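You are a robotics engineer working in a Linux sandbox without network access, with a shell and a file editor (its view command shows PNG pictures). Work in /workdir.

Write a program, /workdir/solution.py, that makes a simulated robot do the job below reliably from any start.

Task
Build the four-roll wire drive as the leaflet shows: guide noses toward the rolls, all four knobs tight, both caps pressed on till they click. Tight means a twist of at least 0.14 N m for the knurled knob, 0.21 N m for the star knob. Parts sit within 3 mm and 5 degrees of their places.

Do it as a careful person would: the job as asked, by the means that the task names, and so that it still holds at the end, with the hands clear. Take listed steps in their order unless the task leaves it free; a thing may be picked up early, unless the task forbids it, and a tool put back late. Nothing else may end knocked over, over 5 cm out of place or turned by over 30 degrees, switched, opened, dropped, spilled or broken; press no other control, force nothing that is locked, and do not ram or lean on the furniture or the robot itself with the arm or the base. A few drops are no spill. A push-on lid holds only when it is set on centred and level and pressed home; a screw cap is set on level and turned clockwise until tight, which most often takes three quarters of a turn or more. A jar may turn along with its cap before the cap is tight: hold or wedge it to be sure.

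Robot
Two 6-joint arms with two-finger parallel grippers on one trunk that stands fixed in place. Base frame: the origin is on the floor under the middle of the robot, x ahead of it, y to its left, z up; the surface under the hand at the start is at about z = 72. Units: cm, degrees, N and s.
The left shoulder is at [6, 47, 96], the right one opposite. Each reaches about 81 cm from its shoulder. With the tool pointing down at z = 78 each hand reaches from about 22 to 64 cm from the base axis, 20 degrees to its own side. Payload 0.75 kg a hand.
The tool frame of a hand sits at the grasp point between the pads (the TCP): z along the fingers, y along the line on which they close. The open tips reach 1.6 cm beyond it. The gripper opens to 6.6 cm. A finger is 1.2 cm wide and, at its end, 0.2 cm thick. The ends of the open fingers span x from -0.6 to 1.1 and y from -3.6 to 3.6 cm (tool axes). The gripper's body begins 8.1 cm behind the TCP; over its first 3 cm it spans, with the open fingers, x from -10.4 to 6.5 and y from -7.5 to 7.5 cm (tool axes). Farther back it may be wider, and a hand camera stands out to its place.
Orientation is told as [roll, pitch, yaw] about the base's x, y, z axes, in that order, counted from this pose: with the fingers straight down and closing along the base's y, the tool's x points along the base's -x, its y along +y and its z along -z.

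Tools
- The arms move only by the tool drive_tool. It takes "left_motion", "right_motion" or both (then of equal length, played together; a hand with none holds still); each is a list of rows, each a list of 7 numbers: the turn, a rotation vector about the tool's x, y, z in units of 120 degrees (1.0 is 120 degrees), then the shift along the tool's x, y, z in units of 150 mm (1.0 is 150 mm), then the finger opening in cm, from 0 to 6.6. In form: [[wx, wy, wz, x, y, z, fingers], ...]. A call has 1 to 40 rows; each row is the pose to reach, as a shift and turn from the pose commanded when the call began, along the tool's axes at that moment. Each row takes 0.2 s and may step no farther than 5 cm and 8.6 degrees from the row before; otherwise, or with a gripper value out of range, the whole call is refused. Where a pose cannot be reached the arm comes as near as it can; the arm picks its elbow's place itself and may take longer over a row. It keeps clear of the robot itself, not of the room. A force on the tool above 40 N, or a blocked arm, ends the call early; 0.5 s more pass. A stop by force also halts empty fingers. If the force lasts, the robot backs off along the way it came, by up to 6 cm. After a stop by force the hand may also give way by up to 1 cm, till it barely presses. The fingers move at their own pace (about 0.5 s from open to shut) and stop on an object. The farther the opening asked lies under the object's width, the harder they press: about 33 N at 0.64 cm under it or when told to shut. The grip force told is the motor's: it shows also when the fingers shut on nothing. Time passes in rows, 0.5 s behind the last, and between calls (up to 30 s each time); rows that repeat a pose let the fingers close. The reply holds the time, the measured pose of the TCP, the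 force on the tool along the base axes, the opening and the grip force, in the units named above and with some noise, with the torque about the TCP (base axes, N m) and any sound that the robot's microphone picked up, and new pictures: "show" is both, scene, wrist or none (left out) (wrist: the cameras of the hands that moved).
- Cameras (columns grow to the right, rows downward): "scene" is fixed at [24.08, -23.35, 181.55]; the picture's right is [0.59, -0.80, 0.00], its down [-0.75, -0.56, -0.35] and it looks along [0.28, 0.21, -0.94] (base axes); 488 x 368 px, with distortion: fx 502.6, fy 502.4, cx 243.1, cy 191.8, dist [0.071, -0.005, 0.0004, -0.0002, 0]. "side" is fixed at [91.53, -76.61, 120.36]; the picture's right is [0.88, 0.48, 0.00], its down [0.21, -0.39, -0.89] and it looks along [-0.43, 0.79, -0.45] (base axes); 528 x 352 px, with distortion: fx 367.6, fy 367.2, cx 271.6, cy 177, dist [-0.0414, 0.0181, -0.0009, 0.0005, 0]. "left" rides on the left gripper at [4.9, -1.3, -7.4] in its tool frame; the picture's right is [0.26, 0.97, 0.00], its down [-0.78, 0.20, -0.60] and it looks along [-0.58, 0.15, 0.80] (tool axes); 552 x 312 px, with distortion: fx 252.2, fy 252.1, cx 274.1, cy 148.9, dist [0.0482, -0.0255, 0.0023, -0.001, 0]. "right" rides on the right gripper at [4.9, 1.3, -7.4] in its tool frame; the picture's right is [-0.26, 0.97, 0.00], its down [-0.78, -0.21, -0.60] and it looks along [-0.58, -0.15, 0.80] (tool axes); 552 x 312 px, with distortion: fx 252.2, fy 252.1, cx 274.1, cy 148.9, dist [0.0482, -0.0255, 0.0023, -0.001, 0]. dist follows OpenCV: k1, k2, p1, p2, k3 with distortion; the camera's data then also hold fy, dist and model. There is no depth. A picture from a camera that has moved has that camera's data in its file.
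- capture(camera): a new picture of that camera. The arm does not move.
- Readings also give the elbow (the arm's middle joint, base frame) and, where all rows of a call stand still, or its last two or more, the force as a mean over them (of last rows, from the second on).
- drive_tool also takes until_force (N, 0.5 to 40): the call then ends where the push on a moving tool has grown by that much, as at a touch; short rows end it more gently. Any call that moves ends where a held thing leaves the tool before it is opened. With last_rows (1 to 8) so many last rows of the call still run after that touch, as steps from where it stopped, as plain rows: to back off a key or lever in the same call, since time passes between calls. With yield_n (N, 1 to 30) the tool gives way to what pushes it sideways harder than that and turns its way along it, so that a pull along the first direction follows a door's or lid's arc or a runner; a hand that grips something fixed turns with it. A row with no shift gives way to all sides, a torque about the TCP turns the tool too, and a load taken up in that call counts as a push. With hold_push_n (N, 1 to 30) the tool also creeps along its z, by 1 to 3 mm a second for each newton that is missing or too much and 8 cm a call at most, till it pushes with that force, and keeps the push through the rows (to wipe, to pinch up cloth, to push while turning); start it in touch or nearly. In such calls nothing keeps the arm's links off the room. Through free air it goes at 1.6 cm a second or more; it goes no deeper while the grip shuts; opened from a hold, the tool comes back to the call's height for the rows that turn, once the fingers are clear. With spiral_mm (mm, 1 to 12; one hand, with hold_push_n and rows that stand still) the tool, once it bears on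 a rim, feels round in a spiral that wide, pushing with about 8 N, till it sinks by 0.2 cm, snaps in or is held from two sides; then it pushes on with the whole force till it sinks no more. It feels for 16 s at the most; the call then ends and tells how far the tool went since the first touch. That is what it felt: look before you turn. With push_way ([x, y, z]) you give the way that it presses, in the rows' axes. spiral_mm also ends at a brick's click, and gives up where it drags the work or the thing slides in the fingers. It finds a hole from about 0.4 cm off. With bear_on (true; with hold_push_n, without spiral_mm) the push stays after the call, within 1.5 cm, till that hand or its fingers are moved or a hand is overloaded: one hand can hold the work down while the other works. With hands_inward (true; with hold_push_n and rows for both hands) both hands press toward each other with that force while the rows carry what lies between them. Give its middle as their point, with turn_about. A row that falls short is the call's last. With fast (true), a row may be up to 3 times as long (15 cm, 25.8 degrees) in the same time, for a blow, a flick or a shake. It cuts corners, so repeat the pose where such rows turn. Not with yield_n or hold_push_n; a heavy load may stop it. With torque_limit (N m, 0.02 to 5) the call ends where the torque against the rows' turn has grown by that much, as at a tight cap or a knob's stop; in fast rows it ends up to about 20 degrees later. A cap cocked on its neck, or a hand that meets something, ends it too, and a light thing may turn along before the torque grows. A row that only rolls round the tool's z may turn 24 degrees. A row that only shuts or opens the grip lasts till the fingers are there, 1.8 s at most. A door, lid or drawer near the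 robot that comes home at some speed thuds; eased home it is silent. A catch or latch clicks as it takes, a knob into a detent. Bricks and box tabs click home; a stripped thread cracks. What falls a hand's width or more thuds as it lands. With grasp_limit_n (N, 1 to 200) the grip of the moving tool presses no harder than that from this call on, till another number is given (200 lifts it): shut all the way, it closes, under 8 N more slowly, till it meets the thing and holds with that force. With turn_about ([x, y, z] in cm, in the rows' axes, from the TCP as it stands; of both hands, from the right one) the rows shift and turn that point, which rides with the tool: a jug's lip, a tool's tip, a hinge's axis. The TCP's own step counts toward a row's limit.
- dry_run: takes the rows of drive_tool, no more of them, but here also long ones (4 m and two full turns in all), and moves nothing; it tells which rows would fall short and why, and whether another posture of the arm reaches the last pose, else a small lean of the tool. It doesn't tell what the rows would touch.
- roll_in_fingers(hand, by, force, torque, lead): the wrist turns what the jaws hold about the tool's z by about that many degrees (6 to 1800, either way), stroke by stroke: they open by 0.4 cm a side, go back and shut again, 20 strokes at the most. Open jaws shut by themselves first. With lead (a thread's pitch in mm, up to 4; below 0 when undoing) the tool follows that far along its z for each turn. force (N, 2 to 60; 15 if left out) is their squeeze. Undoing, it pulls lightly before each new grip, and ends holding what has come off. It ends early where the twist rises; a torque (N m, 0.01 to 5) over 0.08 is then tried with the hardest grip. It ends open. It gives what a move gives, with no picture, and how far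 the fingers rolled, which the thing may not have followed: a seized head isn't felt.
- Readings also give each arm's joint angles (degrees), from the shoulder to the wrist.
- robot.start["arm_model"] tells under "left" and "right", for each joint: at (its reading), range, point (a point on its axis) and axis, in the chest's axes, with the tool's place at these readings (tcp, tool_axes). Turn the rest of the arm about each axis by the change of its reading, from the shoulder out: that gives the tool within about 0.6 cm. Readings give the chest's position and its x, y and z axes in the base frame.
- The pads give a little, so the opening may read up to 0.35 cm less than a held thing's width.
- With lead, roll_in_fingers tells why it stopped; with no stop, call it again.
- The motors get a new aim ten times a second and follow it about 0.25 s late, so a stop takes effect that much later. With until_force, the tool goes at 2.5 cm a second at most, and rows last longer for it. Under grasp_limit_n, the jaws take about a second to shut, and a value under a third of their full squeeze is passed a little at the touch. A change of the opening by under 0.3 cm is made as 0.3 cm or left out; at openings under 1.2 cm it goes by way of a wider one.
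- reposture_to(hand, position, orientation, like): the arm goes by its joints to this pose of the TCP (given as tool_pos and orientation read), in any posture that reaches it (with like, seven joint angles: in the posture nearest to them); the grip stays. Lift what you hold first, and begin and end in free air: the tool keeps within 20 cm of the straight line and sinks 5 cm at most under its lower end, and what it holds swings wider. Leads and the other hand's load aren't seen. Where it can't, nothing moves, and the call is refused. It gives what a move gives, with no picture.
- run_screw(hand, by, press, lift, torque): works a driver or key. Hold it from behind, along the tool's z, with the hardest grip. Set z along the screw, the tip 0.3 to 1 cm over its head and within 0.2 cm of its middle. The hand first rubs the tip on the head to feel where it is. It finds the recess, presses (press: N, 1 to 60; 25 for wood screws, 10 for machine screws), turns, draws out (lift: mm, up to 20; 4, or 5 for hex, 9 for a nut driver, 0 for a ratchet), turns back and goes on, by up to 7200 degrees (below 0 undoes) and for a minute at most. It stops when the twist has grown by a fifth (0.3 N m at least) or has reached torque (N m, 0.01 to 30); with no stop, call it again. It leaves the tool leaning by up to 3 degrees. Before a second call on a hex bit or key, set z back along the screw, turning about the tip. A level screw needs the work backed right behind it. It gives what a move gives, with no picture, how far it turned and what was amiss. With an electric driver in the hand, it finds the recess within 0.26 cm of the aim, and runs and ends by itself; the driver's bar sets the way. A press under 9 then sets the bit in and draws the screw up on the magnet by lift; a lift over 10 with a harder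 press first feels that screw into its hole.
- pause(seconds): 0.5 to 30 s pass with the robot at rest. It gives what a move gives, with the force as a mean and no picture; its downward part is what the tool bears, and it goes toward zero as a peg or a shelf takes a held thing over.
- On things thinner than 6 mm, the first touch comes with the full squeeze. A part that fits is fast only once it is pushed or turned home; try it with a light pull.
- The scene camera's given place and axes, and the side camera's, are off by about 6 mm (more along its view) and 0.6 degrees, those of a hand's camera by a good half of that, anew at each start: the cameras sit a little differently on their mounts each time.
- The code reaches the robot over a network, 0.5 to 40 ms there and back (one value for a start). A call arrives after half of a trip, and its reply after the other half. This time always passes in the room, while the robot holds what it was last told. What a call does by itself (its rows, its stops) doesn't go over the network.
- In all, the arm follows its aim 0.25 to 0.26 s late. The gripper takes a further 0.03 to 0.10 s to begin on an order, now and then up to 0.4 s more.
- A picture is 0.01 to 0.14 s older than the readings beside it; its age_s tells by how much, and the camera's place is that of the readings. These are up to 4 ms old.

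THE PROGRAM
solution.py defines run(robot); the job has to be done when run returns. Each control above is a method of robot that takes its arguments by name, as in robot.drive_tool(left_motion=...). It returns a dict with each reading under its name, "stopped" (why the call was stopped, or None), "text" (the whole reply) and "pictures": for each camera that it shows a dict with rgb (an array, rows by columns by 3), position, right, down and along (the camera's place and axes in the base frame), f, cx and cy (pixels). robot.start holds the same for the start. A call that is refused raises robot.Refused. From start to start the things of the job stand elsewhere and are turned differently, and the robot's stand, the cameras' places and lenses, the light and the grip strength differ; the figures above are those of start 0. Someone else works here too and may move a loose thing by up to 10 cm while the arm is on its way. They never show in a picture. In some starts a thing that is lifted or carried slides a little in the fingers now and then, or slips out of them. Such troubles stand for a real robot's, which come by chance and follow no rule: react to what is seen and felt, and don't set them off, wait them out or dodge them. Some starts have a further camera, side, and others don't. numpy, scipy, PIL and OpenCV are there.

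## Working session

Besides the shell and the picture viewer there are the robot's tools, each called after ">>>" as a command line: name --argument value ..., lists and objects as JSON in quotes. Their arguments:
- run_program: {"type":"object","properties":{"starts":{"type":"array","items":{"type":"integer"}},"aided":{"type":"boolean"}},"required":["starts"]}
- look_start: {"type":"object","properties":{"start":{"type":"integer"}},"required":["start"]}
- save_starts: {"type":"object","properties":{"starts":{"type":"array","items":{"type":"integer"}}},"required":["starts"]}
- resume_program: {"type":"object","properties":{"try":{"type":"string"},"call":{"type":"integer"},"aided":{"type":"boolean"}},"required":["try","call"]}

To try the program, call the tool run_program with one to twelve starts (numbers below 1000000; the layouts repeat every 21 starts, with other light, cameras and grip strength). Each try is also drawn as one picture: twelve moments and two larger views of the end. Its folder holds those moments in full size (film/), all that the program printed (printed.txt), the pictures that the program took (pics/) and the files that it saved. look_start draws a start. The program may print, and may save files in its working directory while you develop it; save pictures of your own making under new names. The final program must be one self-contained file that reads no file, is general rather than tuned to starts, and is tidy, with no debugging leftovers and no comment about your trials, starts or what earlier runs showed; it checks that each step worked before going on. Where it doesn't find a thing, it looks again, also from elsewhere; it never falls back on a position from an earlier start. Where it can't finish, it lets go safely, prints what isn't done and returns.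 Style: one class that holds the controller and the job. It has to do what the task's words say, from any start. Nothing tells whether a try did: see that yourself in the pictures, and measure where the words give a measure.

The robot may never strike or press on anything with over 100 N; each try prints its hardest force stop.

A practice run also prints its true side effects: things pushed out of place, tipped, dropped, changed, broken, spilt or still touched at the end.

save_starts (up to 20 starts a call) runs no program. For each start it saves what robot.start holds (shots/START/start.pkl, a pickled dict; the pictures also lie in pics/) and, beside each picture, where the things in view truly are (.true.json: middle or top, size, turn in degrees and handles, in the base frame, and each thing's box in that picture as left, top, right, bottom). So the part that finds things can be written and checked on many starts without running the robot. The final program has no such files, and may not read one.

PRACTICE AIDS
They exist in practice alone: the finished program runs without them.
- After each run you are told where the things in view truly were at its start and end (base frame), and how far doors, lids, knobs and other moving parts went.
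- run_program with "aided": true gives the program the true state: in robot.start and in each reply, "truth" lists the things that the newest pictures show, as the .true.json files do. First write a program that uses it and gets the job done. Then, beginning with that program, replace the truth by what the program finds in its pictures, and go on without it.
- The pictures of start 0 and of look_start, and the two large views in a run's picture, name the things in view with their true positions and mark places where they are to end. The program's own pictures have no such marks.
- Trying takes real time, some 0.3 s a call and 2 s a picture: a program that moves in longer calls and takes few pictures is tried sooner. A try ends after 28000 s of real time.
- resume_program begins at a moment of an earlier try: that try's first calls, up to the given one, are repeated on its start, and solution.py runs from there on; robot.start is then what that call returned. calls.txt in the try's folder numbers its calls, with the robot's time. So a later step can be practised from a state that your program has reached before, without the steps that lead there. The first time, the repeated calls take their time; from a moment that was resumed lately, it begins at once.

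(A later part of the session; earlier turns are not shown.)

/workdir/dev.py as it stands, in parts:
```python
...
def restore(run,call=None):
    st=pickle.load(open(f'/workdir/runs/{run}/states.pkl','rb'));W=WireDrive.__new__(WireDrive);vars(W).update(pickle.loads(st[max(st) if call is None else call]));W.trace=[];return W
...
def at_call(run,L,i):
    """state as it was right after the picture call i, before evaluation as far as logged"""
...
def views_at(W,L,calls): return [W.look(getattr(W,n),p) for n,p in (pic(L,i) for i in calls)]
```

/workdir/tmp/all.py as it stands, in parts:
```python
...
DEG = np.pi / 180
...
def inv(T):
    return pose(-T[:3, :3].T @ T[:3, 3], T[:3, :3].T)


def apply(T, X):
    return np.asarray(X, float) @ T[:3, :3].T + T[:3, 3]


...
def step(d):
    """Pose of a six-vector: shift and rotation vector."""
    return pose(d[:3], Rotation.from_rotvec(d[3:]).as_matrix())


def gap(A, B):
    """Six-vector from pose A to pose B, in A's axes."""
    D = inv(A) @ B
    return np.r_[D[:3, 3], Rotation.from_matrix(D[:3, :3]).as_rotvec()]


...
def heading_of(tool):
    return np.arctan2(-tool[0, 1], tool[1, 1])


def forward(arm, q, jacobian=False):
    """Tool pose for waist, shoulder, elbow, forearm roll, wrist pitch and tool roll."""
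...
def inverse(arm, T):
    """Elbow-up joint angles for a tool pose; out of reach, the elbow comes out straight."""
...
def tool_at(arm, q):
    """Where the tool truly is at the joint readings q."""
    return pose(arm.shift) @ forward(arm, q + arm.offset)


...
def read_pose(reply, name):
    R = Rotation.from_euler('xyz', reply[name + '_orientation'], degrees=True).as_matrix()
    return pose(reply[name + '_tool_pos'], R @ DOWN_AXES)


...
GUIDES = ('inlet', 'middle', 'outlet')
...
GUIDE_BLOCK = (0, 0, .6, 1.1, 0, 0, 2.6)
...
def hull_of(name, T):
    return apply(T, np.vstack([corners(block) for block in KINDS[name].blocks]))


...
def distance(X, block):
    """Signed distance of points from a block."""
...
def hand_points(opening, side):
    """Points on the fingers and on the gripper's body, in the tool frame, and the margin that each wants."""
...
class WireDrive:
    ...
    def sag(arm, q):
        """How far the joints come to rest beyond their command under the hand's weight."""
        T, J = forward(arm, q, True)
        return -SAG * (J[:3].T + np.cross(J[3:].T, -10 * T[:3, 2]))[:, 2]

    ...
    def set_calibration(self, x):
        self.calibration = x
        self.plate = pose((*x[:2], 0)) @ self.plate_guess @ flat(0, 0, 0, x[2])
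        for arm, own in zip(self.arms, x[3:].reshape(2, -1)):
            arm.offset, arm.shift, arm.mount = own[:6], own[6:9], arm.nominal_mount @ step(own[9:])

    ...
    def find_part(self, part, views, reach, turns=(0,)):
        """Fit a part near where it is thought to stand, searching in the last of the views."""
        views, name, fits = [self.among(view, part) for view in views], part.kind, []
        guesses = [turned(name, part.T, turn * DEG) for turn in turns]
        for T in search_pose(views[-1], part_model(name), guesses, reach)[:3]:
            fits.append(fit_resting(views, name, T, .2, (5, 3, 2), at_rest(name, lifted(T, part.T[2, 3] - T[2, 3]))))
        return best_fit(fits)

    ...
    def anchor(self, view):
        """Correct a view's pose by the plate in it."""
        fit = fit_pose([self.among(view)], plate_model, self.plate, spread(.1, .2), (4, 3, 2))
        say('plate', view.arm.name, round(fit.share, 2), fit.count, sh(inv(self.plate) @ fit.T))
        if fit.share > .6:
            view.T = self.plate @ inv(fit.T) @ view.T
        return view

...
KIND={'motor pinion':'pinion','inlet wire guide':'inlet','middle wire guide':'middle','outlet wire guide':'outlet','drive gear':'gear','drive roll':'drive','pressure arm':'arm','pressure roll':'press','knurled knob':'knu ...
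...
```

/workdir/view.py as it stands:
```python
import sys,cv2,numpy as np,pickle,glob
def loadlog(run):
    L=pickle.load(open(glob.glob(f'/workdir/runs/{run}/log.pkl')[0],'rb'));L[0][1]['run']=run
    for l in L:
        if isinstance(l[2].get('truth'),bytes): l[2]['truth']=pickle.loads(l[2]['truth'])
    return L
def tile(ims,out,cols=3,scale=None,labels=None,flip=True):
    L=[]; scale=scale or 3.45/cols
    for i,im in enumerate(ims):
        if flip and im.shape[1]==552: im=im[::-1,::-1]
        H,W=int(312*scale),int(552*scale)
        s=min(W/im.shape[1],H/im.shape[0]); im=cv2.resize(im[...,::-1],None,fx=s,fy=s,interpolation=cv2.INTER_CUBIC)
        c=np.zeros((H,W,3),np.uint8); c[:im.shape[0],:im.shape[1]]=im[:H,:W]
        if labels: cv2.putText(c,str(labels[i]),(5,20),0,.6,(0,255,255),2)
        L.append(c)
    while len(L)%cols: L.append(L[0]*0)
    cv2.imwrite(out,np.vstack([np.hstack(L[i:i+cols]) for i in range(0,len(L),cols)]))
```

View /workdir/tmp/a.png

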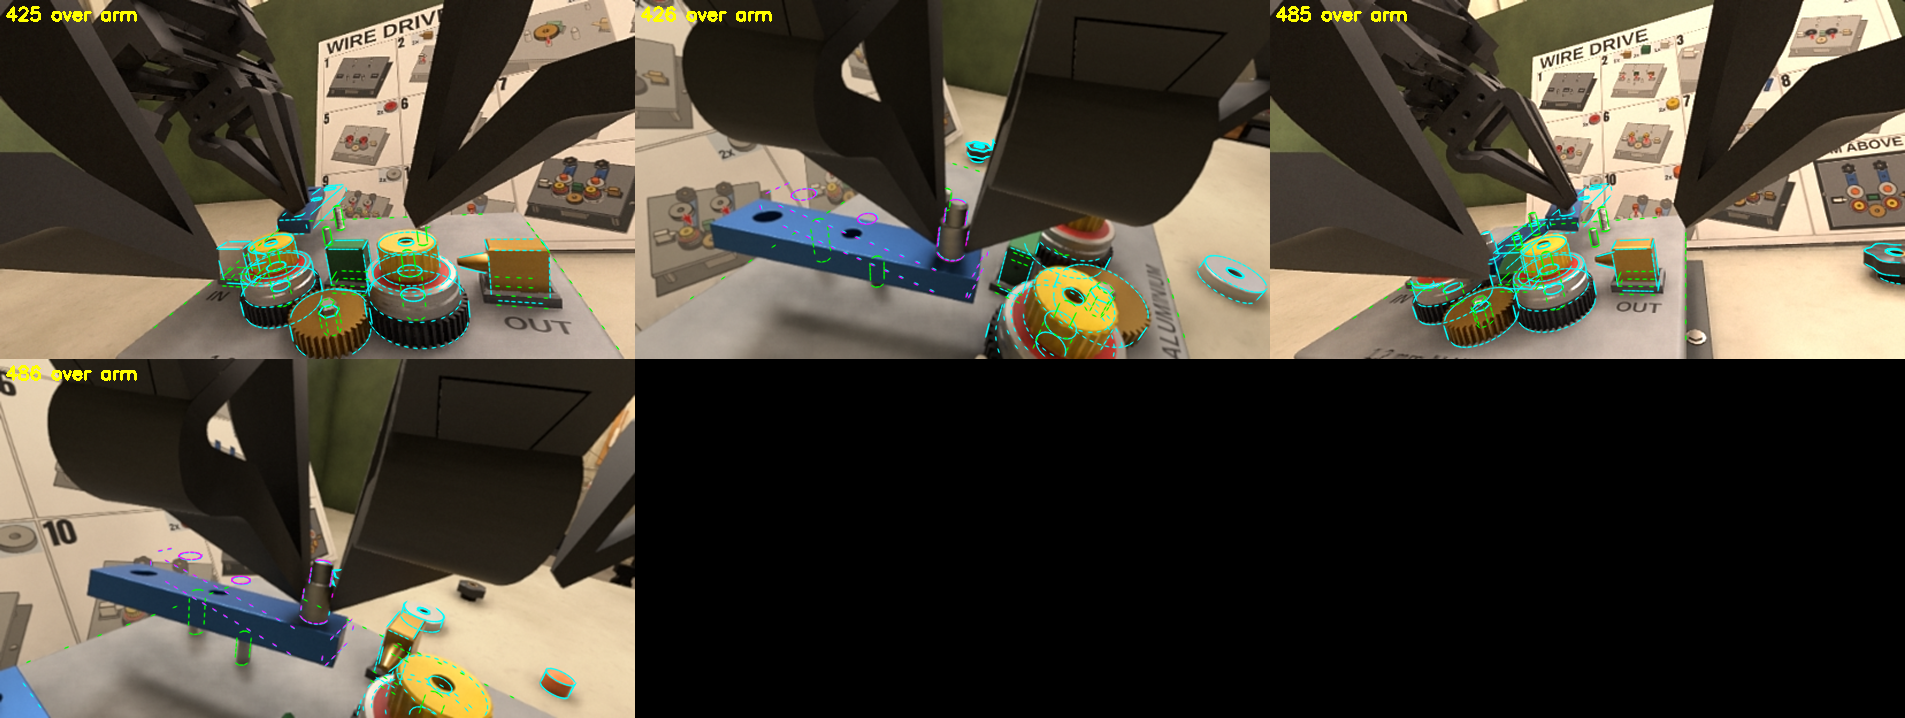

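```bash
cd /workdir && cat > t105.py <<'E'
import sys
from dev import *
def rows_of(run,L,W,i):
    k=L[i][1];name=[a for a in k if 'motion' in a][0].split('_')[0];arm=getattr(W,name);W.set_calibration(L[i][3]['cal'])
    origin=forward(arm,L[i][3]['cmd'][arm.side<0]);out=[]
    for r in k[name+'_motion']:
        T=origin@step(np.r_[r[3:6]*15,r[:3]*120*DEG]);q=inverse(arm,T);out.append((q,tool_at(arm,q+W.sag(arm,q))))
    return arm,out
if __name__=='__main__':
    run=sys.argv[1];L=loadlog(run);W=restore(run)
    for i in map(int,sys.argv[2:]):
        arm,out=rows_of(run,L,W,i);h=L[i][3]['held'][arm.side<0]
        for q,T in out[::2]:
            H=hull_of(h[0],T@h[1]) if h else T[None,:3,3];print(i,q/DEG,T[:3,3],'low',H[H[:,2].argmin()],'tilt %.0f'%(np.arccos((T@h[1])[2,2])/DEG))
E
python t105.py 033_start66 483 484
```

```text
483 [ -63.00  -23.62   53.40   31.66   80.34 -130.23] [37.25  8.06 75.77] low [32.14 14.34 72.75] tilt 0
483 [ -63.00  -26.83   54.02   31.13   82.51 -128.82] [37.16  8.07 78.48] low [33.87 15.52 75.45] tilt 0
483 [ -63.00  -30.69   53.33   30.86   85.84 -126.70] [37.27  7.83 82.39] low [34.00 15.26 79.29] tilt 1
483 [ -63.00  -33.21   52.56   30.73   88.62 -124.95] [37.26  7.86 85.15] low [33.98 15.29 82.04] tilt 1
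483 [ -62.92  -33.60   52.33   30.56   88.89 -124.21] [37.30  7.82 85.57] low [34.05 15.26 82.47] tilt 1
483 [ -62.35  -33.75   51.96   29.37   88.11 -120.74] [37.55  7.63 85.58] low [39.06  7.31 82.52] tilt 3
483 [ -61.27  -34.00   51.25   27.14   86.64 -114.23] [38.03  7.27 85.59] low [39.31  6.79 82.45] tilt 6
483 [ -59.76  -34.24   50.27   24.02   84.59 -105.14] [38.73  6.74 85.61] low [39.68  6.05 82.39] tilt 11
483 [-57.89 -34.39  49.05  20.17  82.05 -93.90] [39.63  6.06 85.64] low [40.19  5.15 82.39] tilt 16
483 [-55.74 -34.34  47.65  15.74  79.13 -80.98] [40.75  5.28 85.69] low [40.72 13.26 82.22] tilt 21
483 [-53.39 -32.69  46.12  10.88  75.94 -66.82] [41.94  4.65 84.45] low [43.14 12.36 80.61] tilt 26
483 [-50.91 -32.08  44.51   5.75  72.57 -51.87] [43.48  3.83 84.45] low [46.01 10.87 80.02] tilt 28
483 [-48.37 -31.18  42.85   0.51  69.12 -36.59] [45.20  3.11 84.44] low [49.03  9.14 79.49] tilt 28
483 [-45.85 -30.05  41.21  -4.69  65.71 -21.41] [47.08  2.54 84.43] low [52.07  7.32 79.16] tilt 26
483 [-43.42 -28.76  39.64  -9.70  62.42  -6.80] [49.04  2.18 84.41] low [55.02  5.59 79.11] tilt 22
483 [-41.17 -27.42  38.17 -14.36  59.37   6.79] [51.00  2.03 84.39] low [57.75  4.12 79.34] tilt 18
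483 [-39.15 -26.12  36.86 -18.52  56.65  18.93] [52.86  2.07 84.38] low [60.17  3.00 79.78] tilt 13
483 [-37.45 -24.97  35.76 -22.02  54.36  29.15] [54.49  2.25 84.37] low [62.18  2.25 80.31] tilt 8
483 [-36.15 -24.05  34.91 -24.71  52.60  37.01] [55.79  2.48 84.36] low [63.70  1.82 80.82] tilt 4
483 [-35.31 -23.45  34.36 -26.44  51.47  42.06] [56.64  2.67 84.36] low [64.66  1.62 81.18] tilt 1
484 [-35.01 -23.23  34.17 -27.05  51.07  43.84] [56.94  2.75 84.35] low [65.00  1.56 81.32] tilt 0
484 [-35.01 -22.21  35.49 -27.71  49.51  44.84] [56.73  2.90 82.55] low [64.76  1.73 79.44] tilt 1
```

```bash
cd /workdir && cat > t106.py <<'E'
import sys
from dev import *
run=sys.argv[1];L=loadlog(run);W=restore(run);a,b=map(int,sys.argv[2:4]);arm=getattr(W,sys.argv[4]);W.set_calibration(L[a][3]['cal'])
G=W.plate
for i in range(a,b+1):
    o=L[i][2]
    if arm.name+'_width' not in o: continue
    T=tool_at(arm,inverse(arm,read_pose(o,arm.name)));w=o[arm.name+'_width'];P,m=hand_points(w,arm.side);X=apply(inv(G)@T,P);d=distance(X,GUIDE_BLOCK);j=d.argmin()
    print(i,L[i][3]['note'],w,apply(inv(G),T[:3,3]),'heading %.0f tilt %.0f'%(heading_of(T)/DEG,np.arccos(-T[2,2])/DEG),'d %.2f'%d[j],X[j],P[j],[(t['centre'],t['tilt']) for t in o['truth'] if 'middle' in t['name']])
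E
python t106.py 033_start70 269 284 left; python vw.py 033_start70 268:269 282:283 -z
```

```text
270 insert drive 3.8 [-2.18 -3.36  5.55] heading -72 tilt 43 d 2.17 [ 0.21 -2.36  4.37] [0.96 2.58 0.70] [([54.0, -4.5, 78.8], 0)]
271 insert drive 3.8 [-2.29 -3.17  5.51] heading -72 tilt 42 d 2.03 [ 0.09 -2.17  4.33] [0.96 2.58 0.70] [([54.0, -4.5, 78.8], 0)]
272 insert drive 3.8 [-2.38 -3.10  4.77] heading -72 tilt 42 d 1.39 [-0.01 -2.09  3.58] [0.96 2.58 0.70] [([54.0, -4.5, 78.8], 0)]
273 insert drive 3.8 [-2.07 -3.31  4.93] heading -72 tilt 43 d 1.63 [ 0.39 -1.75  4.10] [1.09 2.82 0.10] [([54.0, -4.5, 78.8], 0)]
274 insert drive 3.8 [-2.30 -3.18  4.32] heading -72 tilt 43 d 1.03 [ 0.16 -1.63  3.48] [1.09 2.82 0.10] [([54.0, -4.5, 78.8], 0)]
275 insert drive 3.8 [-2.25 -3.12  4.33] heading -72 tilt 43 d 1.01 [ 0.22 -1.57  3.49] [1.09 2.82 0.10] [([54.0, -4.5, 78.8], 0)]
276 insert drive 3.8 [-2.22 -3.20  3.52] heading -72 tilt 43 d 0.54 [ 0.24 -1.64  2.69] [1.09 2.82 0.10] [([54.0, -4.5, 78.8], 0)]
277 insert drive 3.8 [-2.20 -3.22  3.53] heading -72 tilt 43 d 0.55 [ 0.36 -0.94  3.15] [ 1.26  3.14 -0.70] [([54.0, -4.5, 78.8], 0)]
278 insert drive 3.8 [-2.20 -3.24  3.09] heading -72 tilt 43 d 0.11 [ 0.36 -0.95  2.71] [ 1.26  3.14 -0.70] [([54.0, -4.5, 78.8], 0)]
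279 release drive 3.8 [-2.19 -3.28  3.11] heading -72 tilt 43 d 0.14 [ 0.36 -0.99  2.74] [ 1.26  3.14 -0.70] [([54.0, -4.5, 78.8], 0)]
280 release drive 6.49 [-2.24 -3.35  3.17] heading -72 tilt 43 d 0.18 [ 0.59 -0.96  2.78] [ 1.26  3.44 -0.70] [([54.2, -4.5, 78.9], 14)]
281 release drive 6.49 [-2.13 -3.32  5.86] heading -71 tilt 43 d 2.30 [ 1.03 -2.49  4.38] [0.85 3.28 1.20] [([54.2, -4.4, 78.9], 13)]
284 release drive 6.49 [-26.19  42.11  18.52] heading -10 tilt 1 d 46.51 [-24.75  35.30  22.85] [-2.70 -6.45 -4.30] [([54.2, -4.4, 78.9], 13)]
```

```bash
cd /workdir && cat > t107.py <<'E'
import sys,dev
from dev import *
import multiprocessing as mp
dev.say=lambda *a:None
def one(run):
    L=loadlog(run);out=[]
    calls=[i for i in range(100,len(L)) if any(k in('left','right') for k in (L[i][2].get('pictures') or {})) and L[i][3]['note'].startswith(('release',))]
    for i in calls[::2]+calls[1::4]:
        W=at_call(run,L,i);v=W.anchor(views_at(W,L,[i])[0])
        for p in W.parts:
            if p.placed and p.kind in GUIDES:
                f=W.find_part(p,[v],6);tilt=[t['tilt'] for t in L[i][2]['truth'] if KIND[t['name']]==p.kind]
                out.append((GUIDES.index(p.kind),f.share,f.count,np.abs(gap(p.T,f.T)[:3]).max(),np.linalg.norm(v.T[:3,3]-p.T[:3,3]),tilt[0] if tilt else -1,i))
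    return np.array(out)
if __name__=='__main__':
    runs=['033_start%d'%s for s in (64,66,67,68,70,71,74,75)]
    with mp.Pool(2) as P: R=P.map(one,runs,1)
    for run,A in zip(runs,R):
        ok=(A[:,1]>.56)&(A[:,3]<.3);s=''
        for g in range(3):
            m=(A[:,0]==g)&(A[:,2]>=20)&(A[:,5]>=0)&(A[:,5]<4);s+=' %s %d/%d (%.2f)'%(GUIDES[g],ok[m].sum(),m.sum(),np.median(A[m,1]))
        print(run,s)
        m=(A[:,5]>4)&(A[:,2]>0)
        if m.any(): print(A[m][:,1:])
E
python t107.py
```

```text
033_start64  inlet 14/14 (0.94) middle 10/13 (0.89) outlet 5/8 (0.87)
033_start66  inlet 6/7 (0.87) middle 6/9 (0.89) outlet 9/11 (0.82)
[[   0.33   10.00    0.07   12.98   63.00 1102.00]
 [   0.47   36.00    0.20   12.26   63.00 1137.00]
 [   0.57   26.00    0.51   21.33   64.00  679.00]]
033_start67  inlet 11/12 (0.92) middle 9/12 (0.88) outlet 3/7 (0.76)
033_start68  inlet 11/12 (0.87) middle 6/11 (0.84) outlet 6/8 (0.81)
033_start70  inlet 10/13 (0.91) middle 5/8 (0.92) outlet 6/6 (0.86)
[[  0.74  33.00   0.63  25.04  13.00 282.00]
 [  0.66  33.00   0.45  24.51  13.00 477.00]
 [  0.49  45.00   0.65  18.54  13.00 504.00]
 [  0.72  30.00   0.39  21.23  13.00 836.00]
 [  0.62  19.00   0.12  11.57  13.00 811.00]]
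033_start71  inlet 12/13 (0.91) middle 10/12 (0.86) outlet 3/6 (0.85)
033_start74  inlet 10/12 (0.92) middle 10/12 (0.89) outlet 7/8 (0.86)
033_start75  inlet 11/12 (0.94) middle 7/12 (0.91) outlet 7/8 (0.85)
```

```bash
cd /workdir; wc -l src/*; cat src/e_core.py
```

```text
   143 src/a_geom.py
   202 src/b_vis.py
   320 src/c_shape.py
   224 src/d_spot.py
   362 src/e_core.py
   183 src/f_plan.py
   656 src/g_job.py
    48 src/x_dev.py
  2138 total


# ---------------------------------------------------------------- the controller and the job

FRICTION = np.array([.28, .8, .27, .14, .08, .26]) * DEG
SAG = np.array([0, .025, .011, .031, .047, 0]) * DEG
GIVE = np.array([.4, .42, .8, .8, .8, .8]) * DEG  # of each joint, per N m
ARM_PRIOR = np.r_[np.array([1.2, .8, .8, 3, 3, 3]) * DEG, .8, .8, .4, spread((.3, .3, .6), .35)]
CALIBRATION_PRIOR = np.r_[3, 3, 3 * DEG, ARM_PRIOR, ARM_PRIOR]
CARRY_HEIGHT = TABLE + PLATE_HEIGHT + 7.5
TRUNK_ROOM = 20.8  # a wrist keeps this far from the robot's own axis


class WireDrive:
    def __init__(self, robot):
        self.robot = robot
        self.reply = start = robot.start
        self.arms = [self.describe_arm(start, name, side) for name, side in (('left', 1), ('right', -1))]
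        self.left, self.right = self.arms
        self.plate = self.plate_guess = self.leaflet = self.reference = None
        self.parts = []
        self.last_places = []
        self.surveyed = False
        self.sounds = ''
        self.sightings = []
        self.calibration = np.zeros(len(CALIBRATION_PRIOR))

    @staticmethod
    def describe_arm(start, name, side):
        model = start['arm_model'][name]
        points = np.array(model['point'] + [model['tcp']])
        upper, fore, hand = np.linalg.norm(points[[3, 5, 7]] - points[[1, 3, 5]], axis=1)
        arm = SimpleNamespace(name=name, side=side, shoulder=points[1] + start['chest position'],
                              links=(0, upper, fore, 0, 0, hand), offset=np.zeros(6), shift=np.zeros(3),
                              trim=np.zeros(6), way=np.zeros(6), friction=FRICTION.copy(), part=None, held=None,
                              parked=False, grip=start[name + '_width'], width=start[name + '_width'])
        tool, view = read_pose(start, name), make_view(start['pictures'][name])
        arm.lens = {key: getattr(view, key) for key in ('focal', 'centre', 'dist', 'size')}
        arm.q = inverse(arm, tool)
        arm.command = arm.q - WireDrive.sag(arm, arm.q)
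        arm.mount = arm.nominal_mount = inv(tool) @ view.T
        return arm

    # ------------------------------------------------------------ moving

    @staticmethod
    def sag(arm, q):
        """How far the joints come to rest beyond their command under the hand's weight."""
        T, J = forward(arm, q, True)
        return -SAG * (J[:3].T + np.cross(J[3:].T, -10 * T[:3, 2]))[:, 2]

    @staticmethod
    def tool(arm):
        return tool_at(arm, arm.q)

    def note(self, reply):
        self.reply = reply
        self.sounds += str(reply.get('heard') or '')
        for arm in self.arms:
            arm.q = inverse(arm, read_pose(reply, arm.name))
            arm.width = reply[arm.name + '_width']
            if arm.part:
                arm.part.T = self.tool(arm) @ arm.held

    def send(self, arm, commands, grips=None, **options):
        """Play joint commands as drive_tool rows; False if the robot cut them short."""
        grips = [arm.grip] * len(commands) if grips is None else grips
        rows, last = [], arm.command
        for q, grip in zip(commands, grips):
            sweep = np.abs(forward(arm, last, True)[1] @ (q - last))
            n = int(max(np.linalg.norm(sweep[:3]) / 3.5, np.linalg.norm(sweep[3:]) / (7 * DEG),
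                        np.abs(q - last).max() / (9 * DEG))) + 1
            rows += [(last + (q - last) * (i + 1) / n, grip) for i in range(n)]
            last = q
        while rows:
            batch, rows = rows[:40], rows[40:]
            origin = forward(arm, arm.command)
            motion = [[*map(float, np.roll(gap(origin, forward(arm, q)), 3) / np.repeat([120 * DEG, 15], 3)),
                       float(np.clip(grip, 0, 6.6))] for q, grip in batch]
            extra = {key: value for key, value in options.items() if key != 'show' or not rows}
            self.note(self.robot.drive_tool(**{arm.name + '_motion': motion}, **extra))
            arm.command, arm.grip = batch[-1]
            cut = self.reply['stopped'] or 'out of reach' in self.reply['text'] or 'hold_push_n' in options
            if cut:
                arm.command, arm.way, arm.trim = arm.q - self.sag(arm, arm.q), np.zeros(6), np.zeros(6)
            if arm.part and arm.width < .4:
                part, arm.part = arm.part, None
                self.forget(part)
                raise RuntimeError('it slipped out of the fingers')
            if cut:
                return False
        return True

    def aim(self, arm, q, way):
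        """Command that brings the joints to the readings q when they arrive going that way."""
        return q - self.sag(arm, q) + arm.friction * way + arm.trim

    def follow(self, arm, path, grips=None, rest=0, **options):
        """Go through joint readings, leading each joint by its friction."""
        last, commands = arm.q, []
        for q in path:
            moving = np.abs(q - last) > .06 * DEG
            arm.way = np.where(moving, np.sign(q - last), arm.way)
            last = np.where(moving, q, last)
            commands.append(self.aim(arm, q, arm.way))
        if grips is not None:
            grips = list(np.broadcast_to(grips, len(path))) + [np.ravel(grips)[-1]] * rest
        return self.send(arm, commands + commands[-1:] * rest, grips, **options)

    @staticmethod
    def straight(arm, start, goal, stride=1.):
        """Joint readings along a straight, eased line."""
        d = gap(start, goal)
        n = int(1.5 * max(np.linalg.norm(d[:3]) / stride, np.linalg.norm(d[3:]) / (5 * DEG))) + 1
        return [joints_for(arm, blend(start, goal, t)) for t in ease(n)]

    @staticmethod
    def curved(arm, start, goal):
        """Eased line in joint space, which keeps the wrist from folding, raised wherever it would dip."""
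        ends = tool_at(arm, start), tool_at(arm, goal)
        n = int(1.5 * max(np.linalg.norm(gap(*ends)[:3]) / 3.3, np.abs(goal - start).max() / (8 * DEG))) + 2
        path = []
        for t in ease(n):
            q = start + (goal - start) * t
            p = tool_at(arm, q)[:3, 3]
            dip = max(0, ends[0][2, 3] * (1 - t) + ends[1][2, 3] * t - p[2])
            path.append(q - np.eye(6)[1] * dip / np.linalg.norm((p - arm.shoulder)[:2]))
        return path

    @staticmethod
    def learn(arm, path):
        """After a free move: book the miss of the joints that ran to the end on the command and on their friction."""
        miss = (arm.q - path[-1] - arm.trim).clip(-DEG, DEG)
        miss *= (path[-1] - path[max(-len(path), -5)]) * arm.way > .5 * DEG
        arm.command = arm.command + .2 * miss
        arm.friction = (arm.friction - .1 * miss * arm.way).clip(.3 * FRICTION, 2 * FRICTION)

    def glide(self, arm, goal, stride=1., free=True, **options):
        path = self.straight(arm, self.tool(arm), goal, stride)
        done = self.follow(arm, path, **options)
        if done and free:
            self.learn(arm, path)
        return done

    def travel(self, arm, goal, height=CARRY_HEIGHT, **options):
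        """Up, across at a safe height and down."""
        start, arm.parked = self.tool(arm), False
        top = [lifted(T, max(0, height - T[2, 3])) for T in (start, goal)]
        path = self.straight(arm, start, top[0], 2.) if top[0][2, 3] > start[2, 3] + .3 else [arm.q]
        path += self.curved(arm, path[-1], joints_for(arm, top[1]))
        if top[1][2, 3] > goal[2, 3]:
            path += self.straight(arm, top[1], goal, 2.)
        arm.trim = np.zeros(6)
        done = self.follow(arm, path, **options)
        if done:
            self.learn(arm, path)
        return done

    def reach(self, arm, goal, **options):
        """Go straight to a pose where the way is clear, else over the top; a blocked hand rises and tries again."""
        way = [blend(self.tool(arm), goal, t) for t in np.linspace(.1, .9, 9)]
        near = np.linalg.norm(gap(way[0], way[-1])[:3]) < 12 and np.abs(joints_for(arm, goal) - arm.q).max() < 60 * DEG
        if arm.part is None and near and self.clearance(arm, way, 6.6, self.obstacles()).min() > .3:
            done = self.glide(arm, goal, 2., **options)
        else:
            done = self.travel(arm, goal, **options)
        if not done and not self.travel(arm, goal, CARRY_HEIGHT + 4, **options):
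            raise RuntimeError('the hand was stopped on its way')

    def hover(self, arm, goal, point, slack, tries=4):
        """Come down on a pose, each time from the same side of every joint, till a tool point is within the slack."""
        q = joints_for(arm, goal)
        above = joints_for(arm, lifted(goal, .8)) - q
        arm.way = np.where(np.abs(above) > .05 * DEG, -np.sign(above), 1)
        back = above - arm.way * (2 * arm.friction + np.array([.2, 0, .2, .3, .3, .3]) * DEG)
        for attempt in range(tries):
            command = self.aim(arm, q, arm.way)
            self.send(arm, [command + back * t for t in (1, 1, .6, .3, 0, 0)])
            miss = apply(self.tool(arm), point) - apply(goal, point)
            say('   hover', miss)
            if np.hypot(*miss[:2]) < slack:
                break
            if attempt < tries - 1:
                arm.trim = arm.trim - (arm.q - q) * 1 / (attempt + 1.6)
        return miss

    def slide(self, arm, start, goal, n=4, sway=None, **options):
        """Shift the command as from one pose to another. Only idle joints and those that sway change their lead."""
        q = joints_for(arm, start)
        path = np.array([joints_for(arm, blend(start, goal, t)) for t in np.arange(1, n + 1) / n]) - q
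        ways = np.tile(arm.way + np.sign(path[-1]) * (arm.way == 0) * (np.abs(path[-1]) > .05 * DEG), (n, 1))
        if sway is not None:
            path[:, 3:5] += sway
            ways[:, 3:5] = np.sign(np.diff(path[:, 3:5], axis=0, prepend=0))
        commands, arm.way = arm.command + path + arm.friction * (ways - arm.way), ways[-1]
        return self.send(arm, commands, **options)

    def fingers(self, arm, opening, **options):
        return self.send(arm, [arm.command] * 2, [opening] * 2, **options)

    def park(self, arm):
        if not arm.parked:
            self.travel(arm, pose((27, 38 * arm.side, 96), hand_axes(-10 * DEG * arm.side, 0)), 88.)
        arm.parked = True

    def other(self, arm):
        return self.right if arm is self.left else self.left

    def make_room(self, arm):
        self.park(self.other(arm))

    # ------------------------------------------------------------ looking

    def look(self, arm, picture=None):
        """The hand camera's picture at its calibrated pose, with the fingers marked as blocking."""
        picture = picture or (self.reply.get('pictures') or {}).get(arm.name)
        if picture is None:
            picture = self.robot.capture(camera=arm.name)['pictures'][arm.name]
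        view = make_view(picture)
        view.arm, view.opening = arm, arm.width
        view.q = inverse(arm, view.T @ inv(arm.nominal_mount))
        view.tool = tool_at(arm, view.q)
        view.T = view.tool @ arm.mount
        view.blockers = self.finger_solids(view.tool, arm.width)
        view.blockers += self.finger_solids(self.tool(self.other(arm)), self.other(arm).width)
        view.free = ~paint(view, [apply(view.tool, hull) for hull in finger_hulls(arm.width, .2)])
        return view

    @staticmethod
    def finger_solids(tool, opening, grow=.08):
        return [ConvexHull(apply(tool, hull)).equations for hull in finger_hulls(opening, grow)]

    def fixtures(self, grow=0.):
        """The plate's body and the leaflet as convex solids."""
        solids = [block_planes(block, self.plate, grow) for block in PLATE_BLOCKS[:2]]
        return solids if self.leaflet is None else solids + [block_planes(LEAFLET_BLOCK, self.leaflet, grow + .5)]

    def solids(self, subject=None):
        """All known things but the subject, as convex solids."""
        solids = [block_planes(block, part.T, .04) for part in self.parts if part is not subject
                  for block in KINDS[part.kind].blocks]
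        return solids if subject is None else solids + [solid @ inv(self.plate) for solid in PLATE_SOLIDS]

    def among(self, view, subject=None):
        """The view with all known things but its subject as further blockers."""
        return SimpleNamespace(**{**vars(view), 'blockers': view.blockers + self.solids(subject)})

    def set_calibration(self, x):
        self.calibration = x
        self.plate = pose((*x[:2], 0)) @ self.plate_guess @ flat(0, 0, 0, x[2])
        for arm, own in zip(self.arms, x[3:].reshape(2, -1)):
            arm.offset, arm.shift, arm.mount = own[:6], own[6:9], arm.nominal_mount @ step(own[9:])

    def calibrate(self):
        """Joint offsets, arm bases, camera mounts and plate pose that explain all sightings."""
        def residuals(x):
            self.set_calibration(x)
            out = [x / CALIBRATION_PRIOR]
            for arm, q, seen, rows in self.sightings:
                expected = inv(arm.mount)
                if q is not None:
                    expected = expected @ inv(tool_at(arm, q)) @ self.plate
                r = rows[:, :6] @ gap(seen, expected) - rows[:, 6]
                out.append(r / (1 + r @ r / 100) ** .25)
            return np.hstack(out)
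        self.set_calibration(least_squares(residuals, self.calibration, x_scale=CALIBRATION_PRIOR, max_nfev=15).x)

    def sight_fingers(self, views):
        """Find the open fingers in the brightest pixels of several views, in which they alone stay dark."""
        arm, model = views[0].arm, finger_model(views[0].opening)
        view = SimpleNamespace(**{**vars(views[0]), 'T': arm.mount, 'blockers': [], 'free': np.ones_like(views[0].free),
                                  'light': np.max([v.light for v in views], 0),
                                  'rgb': np.max([v.rgb for v in views], 0)})
        vars(view).pop('field', None)
        guesses = [pose(arm.mount[:3, 2] * depth) for depth in np.arange(-1.4, 1.5, .2)]
        fit = best_fit([fit_pose([view], model, T, spread(.5, .6), (6, 4, 3, 2))
                        for T in search_pose(view, model, guesses, 30)[:4]])
        say('fingers', fit.share, sh(fit.T))
        if fit.share > .8:
            self.sightings.append((arm, None, inv(view.T) @ fit.T, condense(fit, np.diag(spread(.01, .1)))))
            self.calibrate()

    def sight_plate(self, view, doubt):
        """Find the plate in a view whose pose may be off by `doubt` degrees."""
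        along, guesses = view.T[:3, 2], []
        middle = view.T[:3, 3] + 15 * along
        for roll in np.arange(-(doubt // 2), doubt // 2 + 1) * 2 * DEG:
            for depth in ((-1.6, 0, 1.6) if doubt > 4 else (-.7, 0, .7) if doubt > 1 else (0,)):
                guesses.append(step(np.r_[middle + depth * along, roll * along]) @ pose(-middle) @ self.plate)
        fit = best_fit([fit_pose([view], plate_model, T, spread(2, 5), (6, 4, 3, 2))
                        for T in search_pose(view, plate_model, guesses, int(8 * doubt))[:4]])
        say('plate', view.arm.name, round(fit.share, 2), fit.count)
        if fit.share < .7 or fit.count < 90:
            return False
        eye = apply(inv(fit.T), view.T[:3, 3])
        errors = np.c_[np.diag(spread(.02, .1)), np.r_[eye * np.linalg.norm(eye) * 2e-4, 0, 0, 0]]
        self.sightings.append((view.arm, view.q, inv(view.T) @ fit.T, condense(fit, errors)))
        self.calibrate()
        return True

    # ------------------------------------------------------------ finding the plate

    @staticmethod
    def viewpoint(arm, target, heading, tilt, distance):
        """Tool pose whose camera sees the target between and beyond the fingers."""
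        R = hand_axes(heading, tilt)
        return pose(target - R @ (arm.mount[:3, 3] * (1, 0, 1) + distance * np.array([-.5, 0, .87])), R)

    @staticmethod
    def bearing(arm, point):
        return np.arctan2(point[1] - arm.shoulder[1], point[0] - arm.shoulder[0])

    def scene(self):
        """The scene camera's view, with both hands out of its way."""
        for arm in self.arms:
            self.park(arm)
        return make_view(self.robot.capture(camera='scene')['pictures']['scene'])

    def guess_plate(self):
        """Rough place of the plate from the scene camera: the patch of its size that is greyer than the table."""
        view = self.scene()
        xs, ys = np.arange(25, 85, .25), np.arange(-40, 40, .25)
        grid = np.stack([*np.meshgrid(xs, ys, indexing='ij'), np.full((len(xs), len(ys)), TABLE + PLATE_HEIGHT)], -1)
        image = np.log(sample(cv2.GaussianBlur(view.rgb, (0, 0), .6), project(view, grid)).clip(0) + 8)
        blue = image[..., 2] - image[..., :2].mean(2)
        grey = np.float32(np.abs(blue - np.median(blue[in_frame(view, grid)]) - .25) < .13) * in_frame(view, grid)
        score = 2 * cv2.blur(grey, (83, 75)) - cv2.blur(grey, (99, 91))
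        i, j = np.unravel_index(score.argmax(), score.shape)
        return flat(xs[i] - PLATE_OUTLINE[:, 0].mean(), ys[j], TABLE + PLATE_HEIGHT)

    def calibrate_arm(self, arm):
        middle, found, views = apply(self.plate, (1, 0, 0)), 0, []
        for turn, tilt, distance in ((-25, 12, 24), (-45, 22, 17), (0, 0, 36), (32, 10, 30), (30, 33, 17),
                                     (0, 18, 16), (-15, 8, 30), (15, 20, 22), (-35, 15, 20), (0, 10, 25)):
            heading = self.bearing(arm, middle) - turn * DEG * arm.side
            poses = [self.viewpoint(arm, middle, heading, (tilt + extra) * DEG, distance) for extra in range(0, 25, 3)]
            poses = [T for T in poses if reach_margin(joints_for(arm, T)) > 5 and T[2, 3] > middle[2] + 6]
            if not poses:
                continue
            self.travel(arm, poses[0], 0., rest=2, show='wrist')
            views.append(self.look(arm))
            found += self.sight_plate(views[-1], 8 if found == 0 else 4 if found < 3 else 2)
            if found == 6:
                break
        self.sight_fingers(views)
        return views if found >= 4 else []

    def set_up(self):
        """Find the plate, calibrate both arms on it and find the leaflet."""
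        for _ in range(2):
            self.plate_guess, self.sightings, views = self.guess_plate(), [], []
            self.set_calibration(np.zeros(len(CALIBRATION_PRIOR)))
            for arm in self.arms:
                self.make_room(arm)
                views.append(self.calibrate_arm(arm))
            if all(views):
                views = sum(views, [])
                for view in views:
                    view.T = tool_at(view.arm, view.q) @ view.arm.mount
                self.leaflet = find_leaflet(views)
                return
        raise LookupError('the plate is not to be seen')
```

```bash
cd /workdir; cat src/f_plan.py
```

```text
    # ------------------------------------------------------------ choosing grasps

    def obstacles(self, subject=None):
        things = [(self.plate, PLATE_BLOCKS)] + [(p.T, KINDS[p.kind].blocks) for p in self.parts if p is not subject]
        if self.leaflet is not None:
            things.append((self.leaflet, [LEAFLET_BLOCK]))
        return [(inv(T), blocks) for T, blocks in things]

    @staticmethod
    def clearance(arm, tools, opening, obstacles):
        """Room around the hand at each tool pose. What lies right under the fingertips counts less."""
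        points, margins = hand_points(opening, arm.side)
        X = np.array([apply(T, points) for T in tools]) + .4 * UP
        room = X[..., 2] - TABLE
        for frame, blocks in obstacles:
            Y = apply(frame, X)
            for block in blocks:
                near = distance(Y[:, 0], block) < 16
                room[near] = np.minimum(room[near], distance(Y[near], block))
        return (room - margins).min(1)

    def rate(self, arm, tools, opening, obstacles, lift=5.):
        """Merit of tool poses: 1 with ample room and reach, below 0 where there is none."""
        joints = [joints_for(arm, T) for T in tools]
        reach = np.array([min(reach_margin(q), reach_margin(joints_for(arm, lifted(T, lift))))
                          for q, T in zip(joints, tools)])
        wrists = np.array([T[:2, 3] - arm.links[-1] * T[:2, 2] for T in tools])
        merit = np.minimum((reach - 2) / 5, (np.hypot(*wrists.T) - TRUNK_ROOM) / 1.5).clip(None, 1)
        good = np.flatnonzero(merit > -.95)
        if len(good):
            room = self.clearance(arm, [tools[i] for i in good], opening, obstacles)
            merit[good] = np.minimum(merit[good], (room + .1) / .55)
        return merit - .04 * np.abs(np.array(joints)[:, 3])

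    def stances(self, arm, name, T, tilt, spare, obstacles, skews=(0,)):
        """For each way to hold a part that stands at T: the best merit, the tool pose and the grip's width."""
        period, best = round(KINDS[name].period / DEG) or 10, {}
        T = T if KINDS[name].period else flat(*T[:3, 3])
        for skew in skews:
            frame = T @ flat(0, 0, 0, skew * DEG)
            holds = [(heading % period, *grasp(name, heading * DEG, tilt))
                     for heading in range(0, 360, 90 if name in GUIDES else 10)
                     if abs(wrap(heading * DEG + yaw_of(frame) - self.bearing(arm, T[:3, 3]))) < 105 * DEG]
            for width in {hold[2] for hold in holds}:
                ways, tools = zip(*[(way, frame @ hold) for way, hold, its_width in holds if its_width == width])
                merits = self.rate(arm, tools, width + spare + .04 * abs(skew), obstacles)
                for way, tool, merit in zip(ways, tools, merits - .2 * (width != KINDS[name].width) - .015 * abs(skew)):
                    if merit > best.get(way, (-9,))[0]:
                        best[way] = merit, tool, width, skew
        return best

    def plan_move(self, part, goal, arms=None):
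        """The best arm and grasp for one pick and place. On the way to the table a guide may be taken askew.
        On the way to the plate a pressure arm is gripped lengthwise, or it would pivot at a touch."""
        if not upright(part.T):
            return self.plan_tip(part, arms)
        obstacles, best, name = self.obstacles(part), SimpleNamespace(merit=-9), part.kind
        skews = (0, -12, 12, -24, 24) if name in GUIDES and goal[2, 3] < TABLE + 1 else (0,)
        pivots = name == 'arm' and goal[2, 3] > TABLE + 1
        for arm in arms or self.arms:
            for tilt in np.arange(0, 55, 6) * DEG:
                puts = self.stances(arm, name, goal, tilt, .5, obstacles)
                if max([put[0] for put in puts.values()], default=-9) + .1 <= max(best.merit, -.5):
                    continue
                picks = self.stances(arm, name, part.T, tilt, .8, obstacles, skews)
                for way in picks.keys() & puts.keys():
                    merits = picks[way][0], puts[way][0]
                    merit = min(merits) + .1 * max(merits) - .25 * abs(tilt - 12 * DEG)
                    merit -= pivots * 1.5 * max(abs(np.cos(way * DEG)) - .3, 0)
                    if merit > best.merit:
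                        _, tool, width, skew = picks[way]
                        best = SimpleNamespace(merit=merit, part=part, arm=arm, goal=goal, pick=tool, width=width,
                                               skew=skew * DEG)
        return best

    def free_spots(self, part):
        """Places on the table between the robot and the plate with room for a part and the fingers."""
        spots = np.array([(x, y, TABLE) for x in np.arange(31, 46, 2.) for y in np.arange(-20, 21, 2.)])
        room = np.min([distance(apply(frame, spots + .1 * UP), block)
                       for frame, blocks in self.obstacles(part) for block in blocks], 0)
        return spots[room > (9 if part.kind == 'arm' else 5)]

    def leaning_merits(self, arm, spots, tilts, obstacles):
        """Frames at free places, turned several ways, and the merit of the hand at each tilt in each of them."""
        frames = [flat(*spot, self.bearing(arm, spot) + turn * DEG)
                  for spot in spots[::len(spots) // 20 + 1] for turn in range(-90, 91, 30)]
        holds = [pose(.85 * UP - R @ PAD, R) for R in (hand_axes(0, tilt) for tilt in tilts)]
        return frames, np.array([self.rate(arm, np.array(frames) @ hold, 4, obstacles) for hold in holds])

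    def plan_tip(self, part, arms=None):
        """The best arm, grasp and free place to tip a fallen part toward upright, by picking it with the hand leaning
        one way and setting it down with the hand leaning the other. At worst it is only moved to where that can be."""
        name, obstacles, best = part.kind, self.obstacles(part), SimpleNamespace(merit=-9)
        tilts = np.arange(-40, 55, 5) * DEG
        for arm in arms or self.arms:
            frames, puts = self.leaning_merits(arm, self.free_spots(part), tilts, obstacles)
            for lean, tool, width in ((tilt, *hold) for tilt in tilts for hold in tipping_grasps(name, part.T, tilt)):
                pick = self.rate(arm, [tool], width + .8, obstacles)[0] - .1 * abs(lean - 15 * DEG)
                held = inv(tool) @ part.T
                for tilt, put in zip(tilts, puts) if pick > best.merit else ():
                    T = pose(R=hand_axes(0, tilt) @ held[:3, :3])
                    rest = at_rest(name, T)
                    short, gain = np.arccos(min(unspun(name, T)[2, :3] @ rest[2, :3], 1)), rest[2, 2] - part.T[2, 2]
                    onward = 1 if upright(rest) else puts[1 if rest[0, 2] > 0 else -3]
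                    merits = np.minimum(put, pick) - 1.2 * short
                    merits = (merits - .1 * (1 - np.clip(onward, -1, 1)) if gain > .3 else
                              np.minimum(merits, .05 * np.minimum(merits, onward)))
                    if merits.max() > best.merit and short < 20 * DEG and gain > -.1:
                        best = SimpleNamespace(merit=merits.max(), part=part, arm=arm, pick=tool, width=width, skew=0.,
                                               goal=grounded(name, frames[merits.argmax()] @ T))
        return best

    def plan_relay(self, part, goal):
        """First leg of a move in two legs, by way of a free place on the table."""
        home, spots, options = part.T, self.free_spots(part), []
        turns = range(-180, 180, 30) if KINDS[part.kind].period > 2 else (0, 20, 40) if KINDS[part.kind].period else (0,)
        for place in ((38, 0), (38, -8), (38, 8), (45, np.copysign(20, home[1, 3]))):
            spot = spots[np.linalg.norm(spots[:, :2] - place, axis=1).argmin()]
            for turn in turns:
                part.T = flat(*spot, turn * DEG)
                options.append((self.plan_move(part, goal).merit, part.T))
        part.T, best = home, SimpleNamespace(merit=-9)
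        for onward, T in sorted(options, key=lambda option: -option[0]):
            if onward > best.merit + .05:
                plan = self.plan_move(part, T)
                plan.merit = min(plan.merit, onward)
                best = max(best, plan, key=lambda p: p.merit)
        return best

    def plan_leg(self, name, goal):
        """The next pick and place that brings a part of this kind to the goal, or nearer to it."""
        loose = self.loose(name)
        plan = max((self.plan_move(part, goal) for part in loose), key=lambda p: p.merit)
        for part in loose:
            if plan.merit < .3 and upright(part.T):
                relay = self.plan_relay(part, goal)
                plan = relay if relay.merit > plan.merit + .15 else plan
        if plan.merit < -.3:
            plan = max([plan] + [self.plan_clearing(part) for part in loose], key=lambda p: p.merit)
        if plan.merit < -.95:
            self.parts = [part for part in self.parts if part.placed]
            raise LookupError('no hand can get at it')
        return plan

    def plan_clearing(self, part):
        """The move that takes the nearest neighbour of a hemmed-in part to a free place."""
        def room(other):
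            return cdist(hull_of(other.kind, other.T), hull_of(part.kind, part.T)).min()

        other = min((p for p in self.parts if p is not part and not p.placed), key=room, default=None)
        if other is None or room(other) > 6:
            return SimpleNamespace(merit=-9)
        spots = self.free_spots(other)
        spots = spots[np.linalg.norm(spots - part.T[:3, 3], axis=1) > 11]
        plans = [self.plan_move(other, flat(*spot, yaw_of(other.T))) for spot in spots[::len(spots) // 5 + 1]]
        return max(plans, key=lambda plan: plan.merit, default=SimpleNamespace(merit=-9))

    def best_seat(self, arm, goals, least=-.45):
        """Among the goals and their like by symmetry, the one that the hand best reaches with its part."""
        period = KINDS[arm.part.kind].period or 10 * DEG
        seats = [goal @ flat(0, 0, 0, turn) for goal in goals for turn in np.arange(0, 2 * np.pi - .01, period)]
        merits = self.rate(arm, [seat @ inv(arm.held) for seat in seats], arm.width + .5, self.obstacles(arm.part))
        say('seat merit %.2f' % merits.max())
        return seats[merits.argmax()] if merits.max() > least else None

    def plan_strokes(self, part):
        """Arm, tilt and the headings between which the hand can turn a knob on its seat the farthest."""
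        obstacles, axis, best = self.obstacles(part), pose(part.T[:3, 3]), SimpleNamespace(worth=-9)
        for arm in self.arms:
            headings = self.bearing(arm, axis[:3, 3]) + np.arange(-90, 91, 4) * DEG
            for tilt in np.r_[0:42:6, 42:55:3] * DEG:
                tools = [axis @ grasp(part.kind, heading, tilt)[0] for heading in headings]
                merits = self.rate(arm, tools, KINDS[part.kind].width + 1, obstacles, 1.)
                for least in (.1, -.1, -.3):
                    for first, last in np.flatnonzero(np.diff(np.r_[0, merits > least, 0])).reshape(-1, 2):
                        middle, half = (headings[first] + headings[last - 1]) / 2, min((last - 1 - first) * 2, 55) * DEG
                        worth = half - .15 * tilt + 5 * least
                        if half > 7 * DEG and worth > best.worth:
                            best = SimpleNamespace(worth=worth, arm=arm, tilt=tilt, middle=middle, half=half)
        if best.worth == -9:
            raise RuntimeError('no hand has room to turn it')
        return best
```

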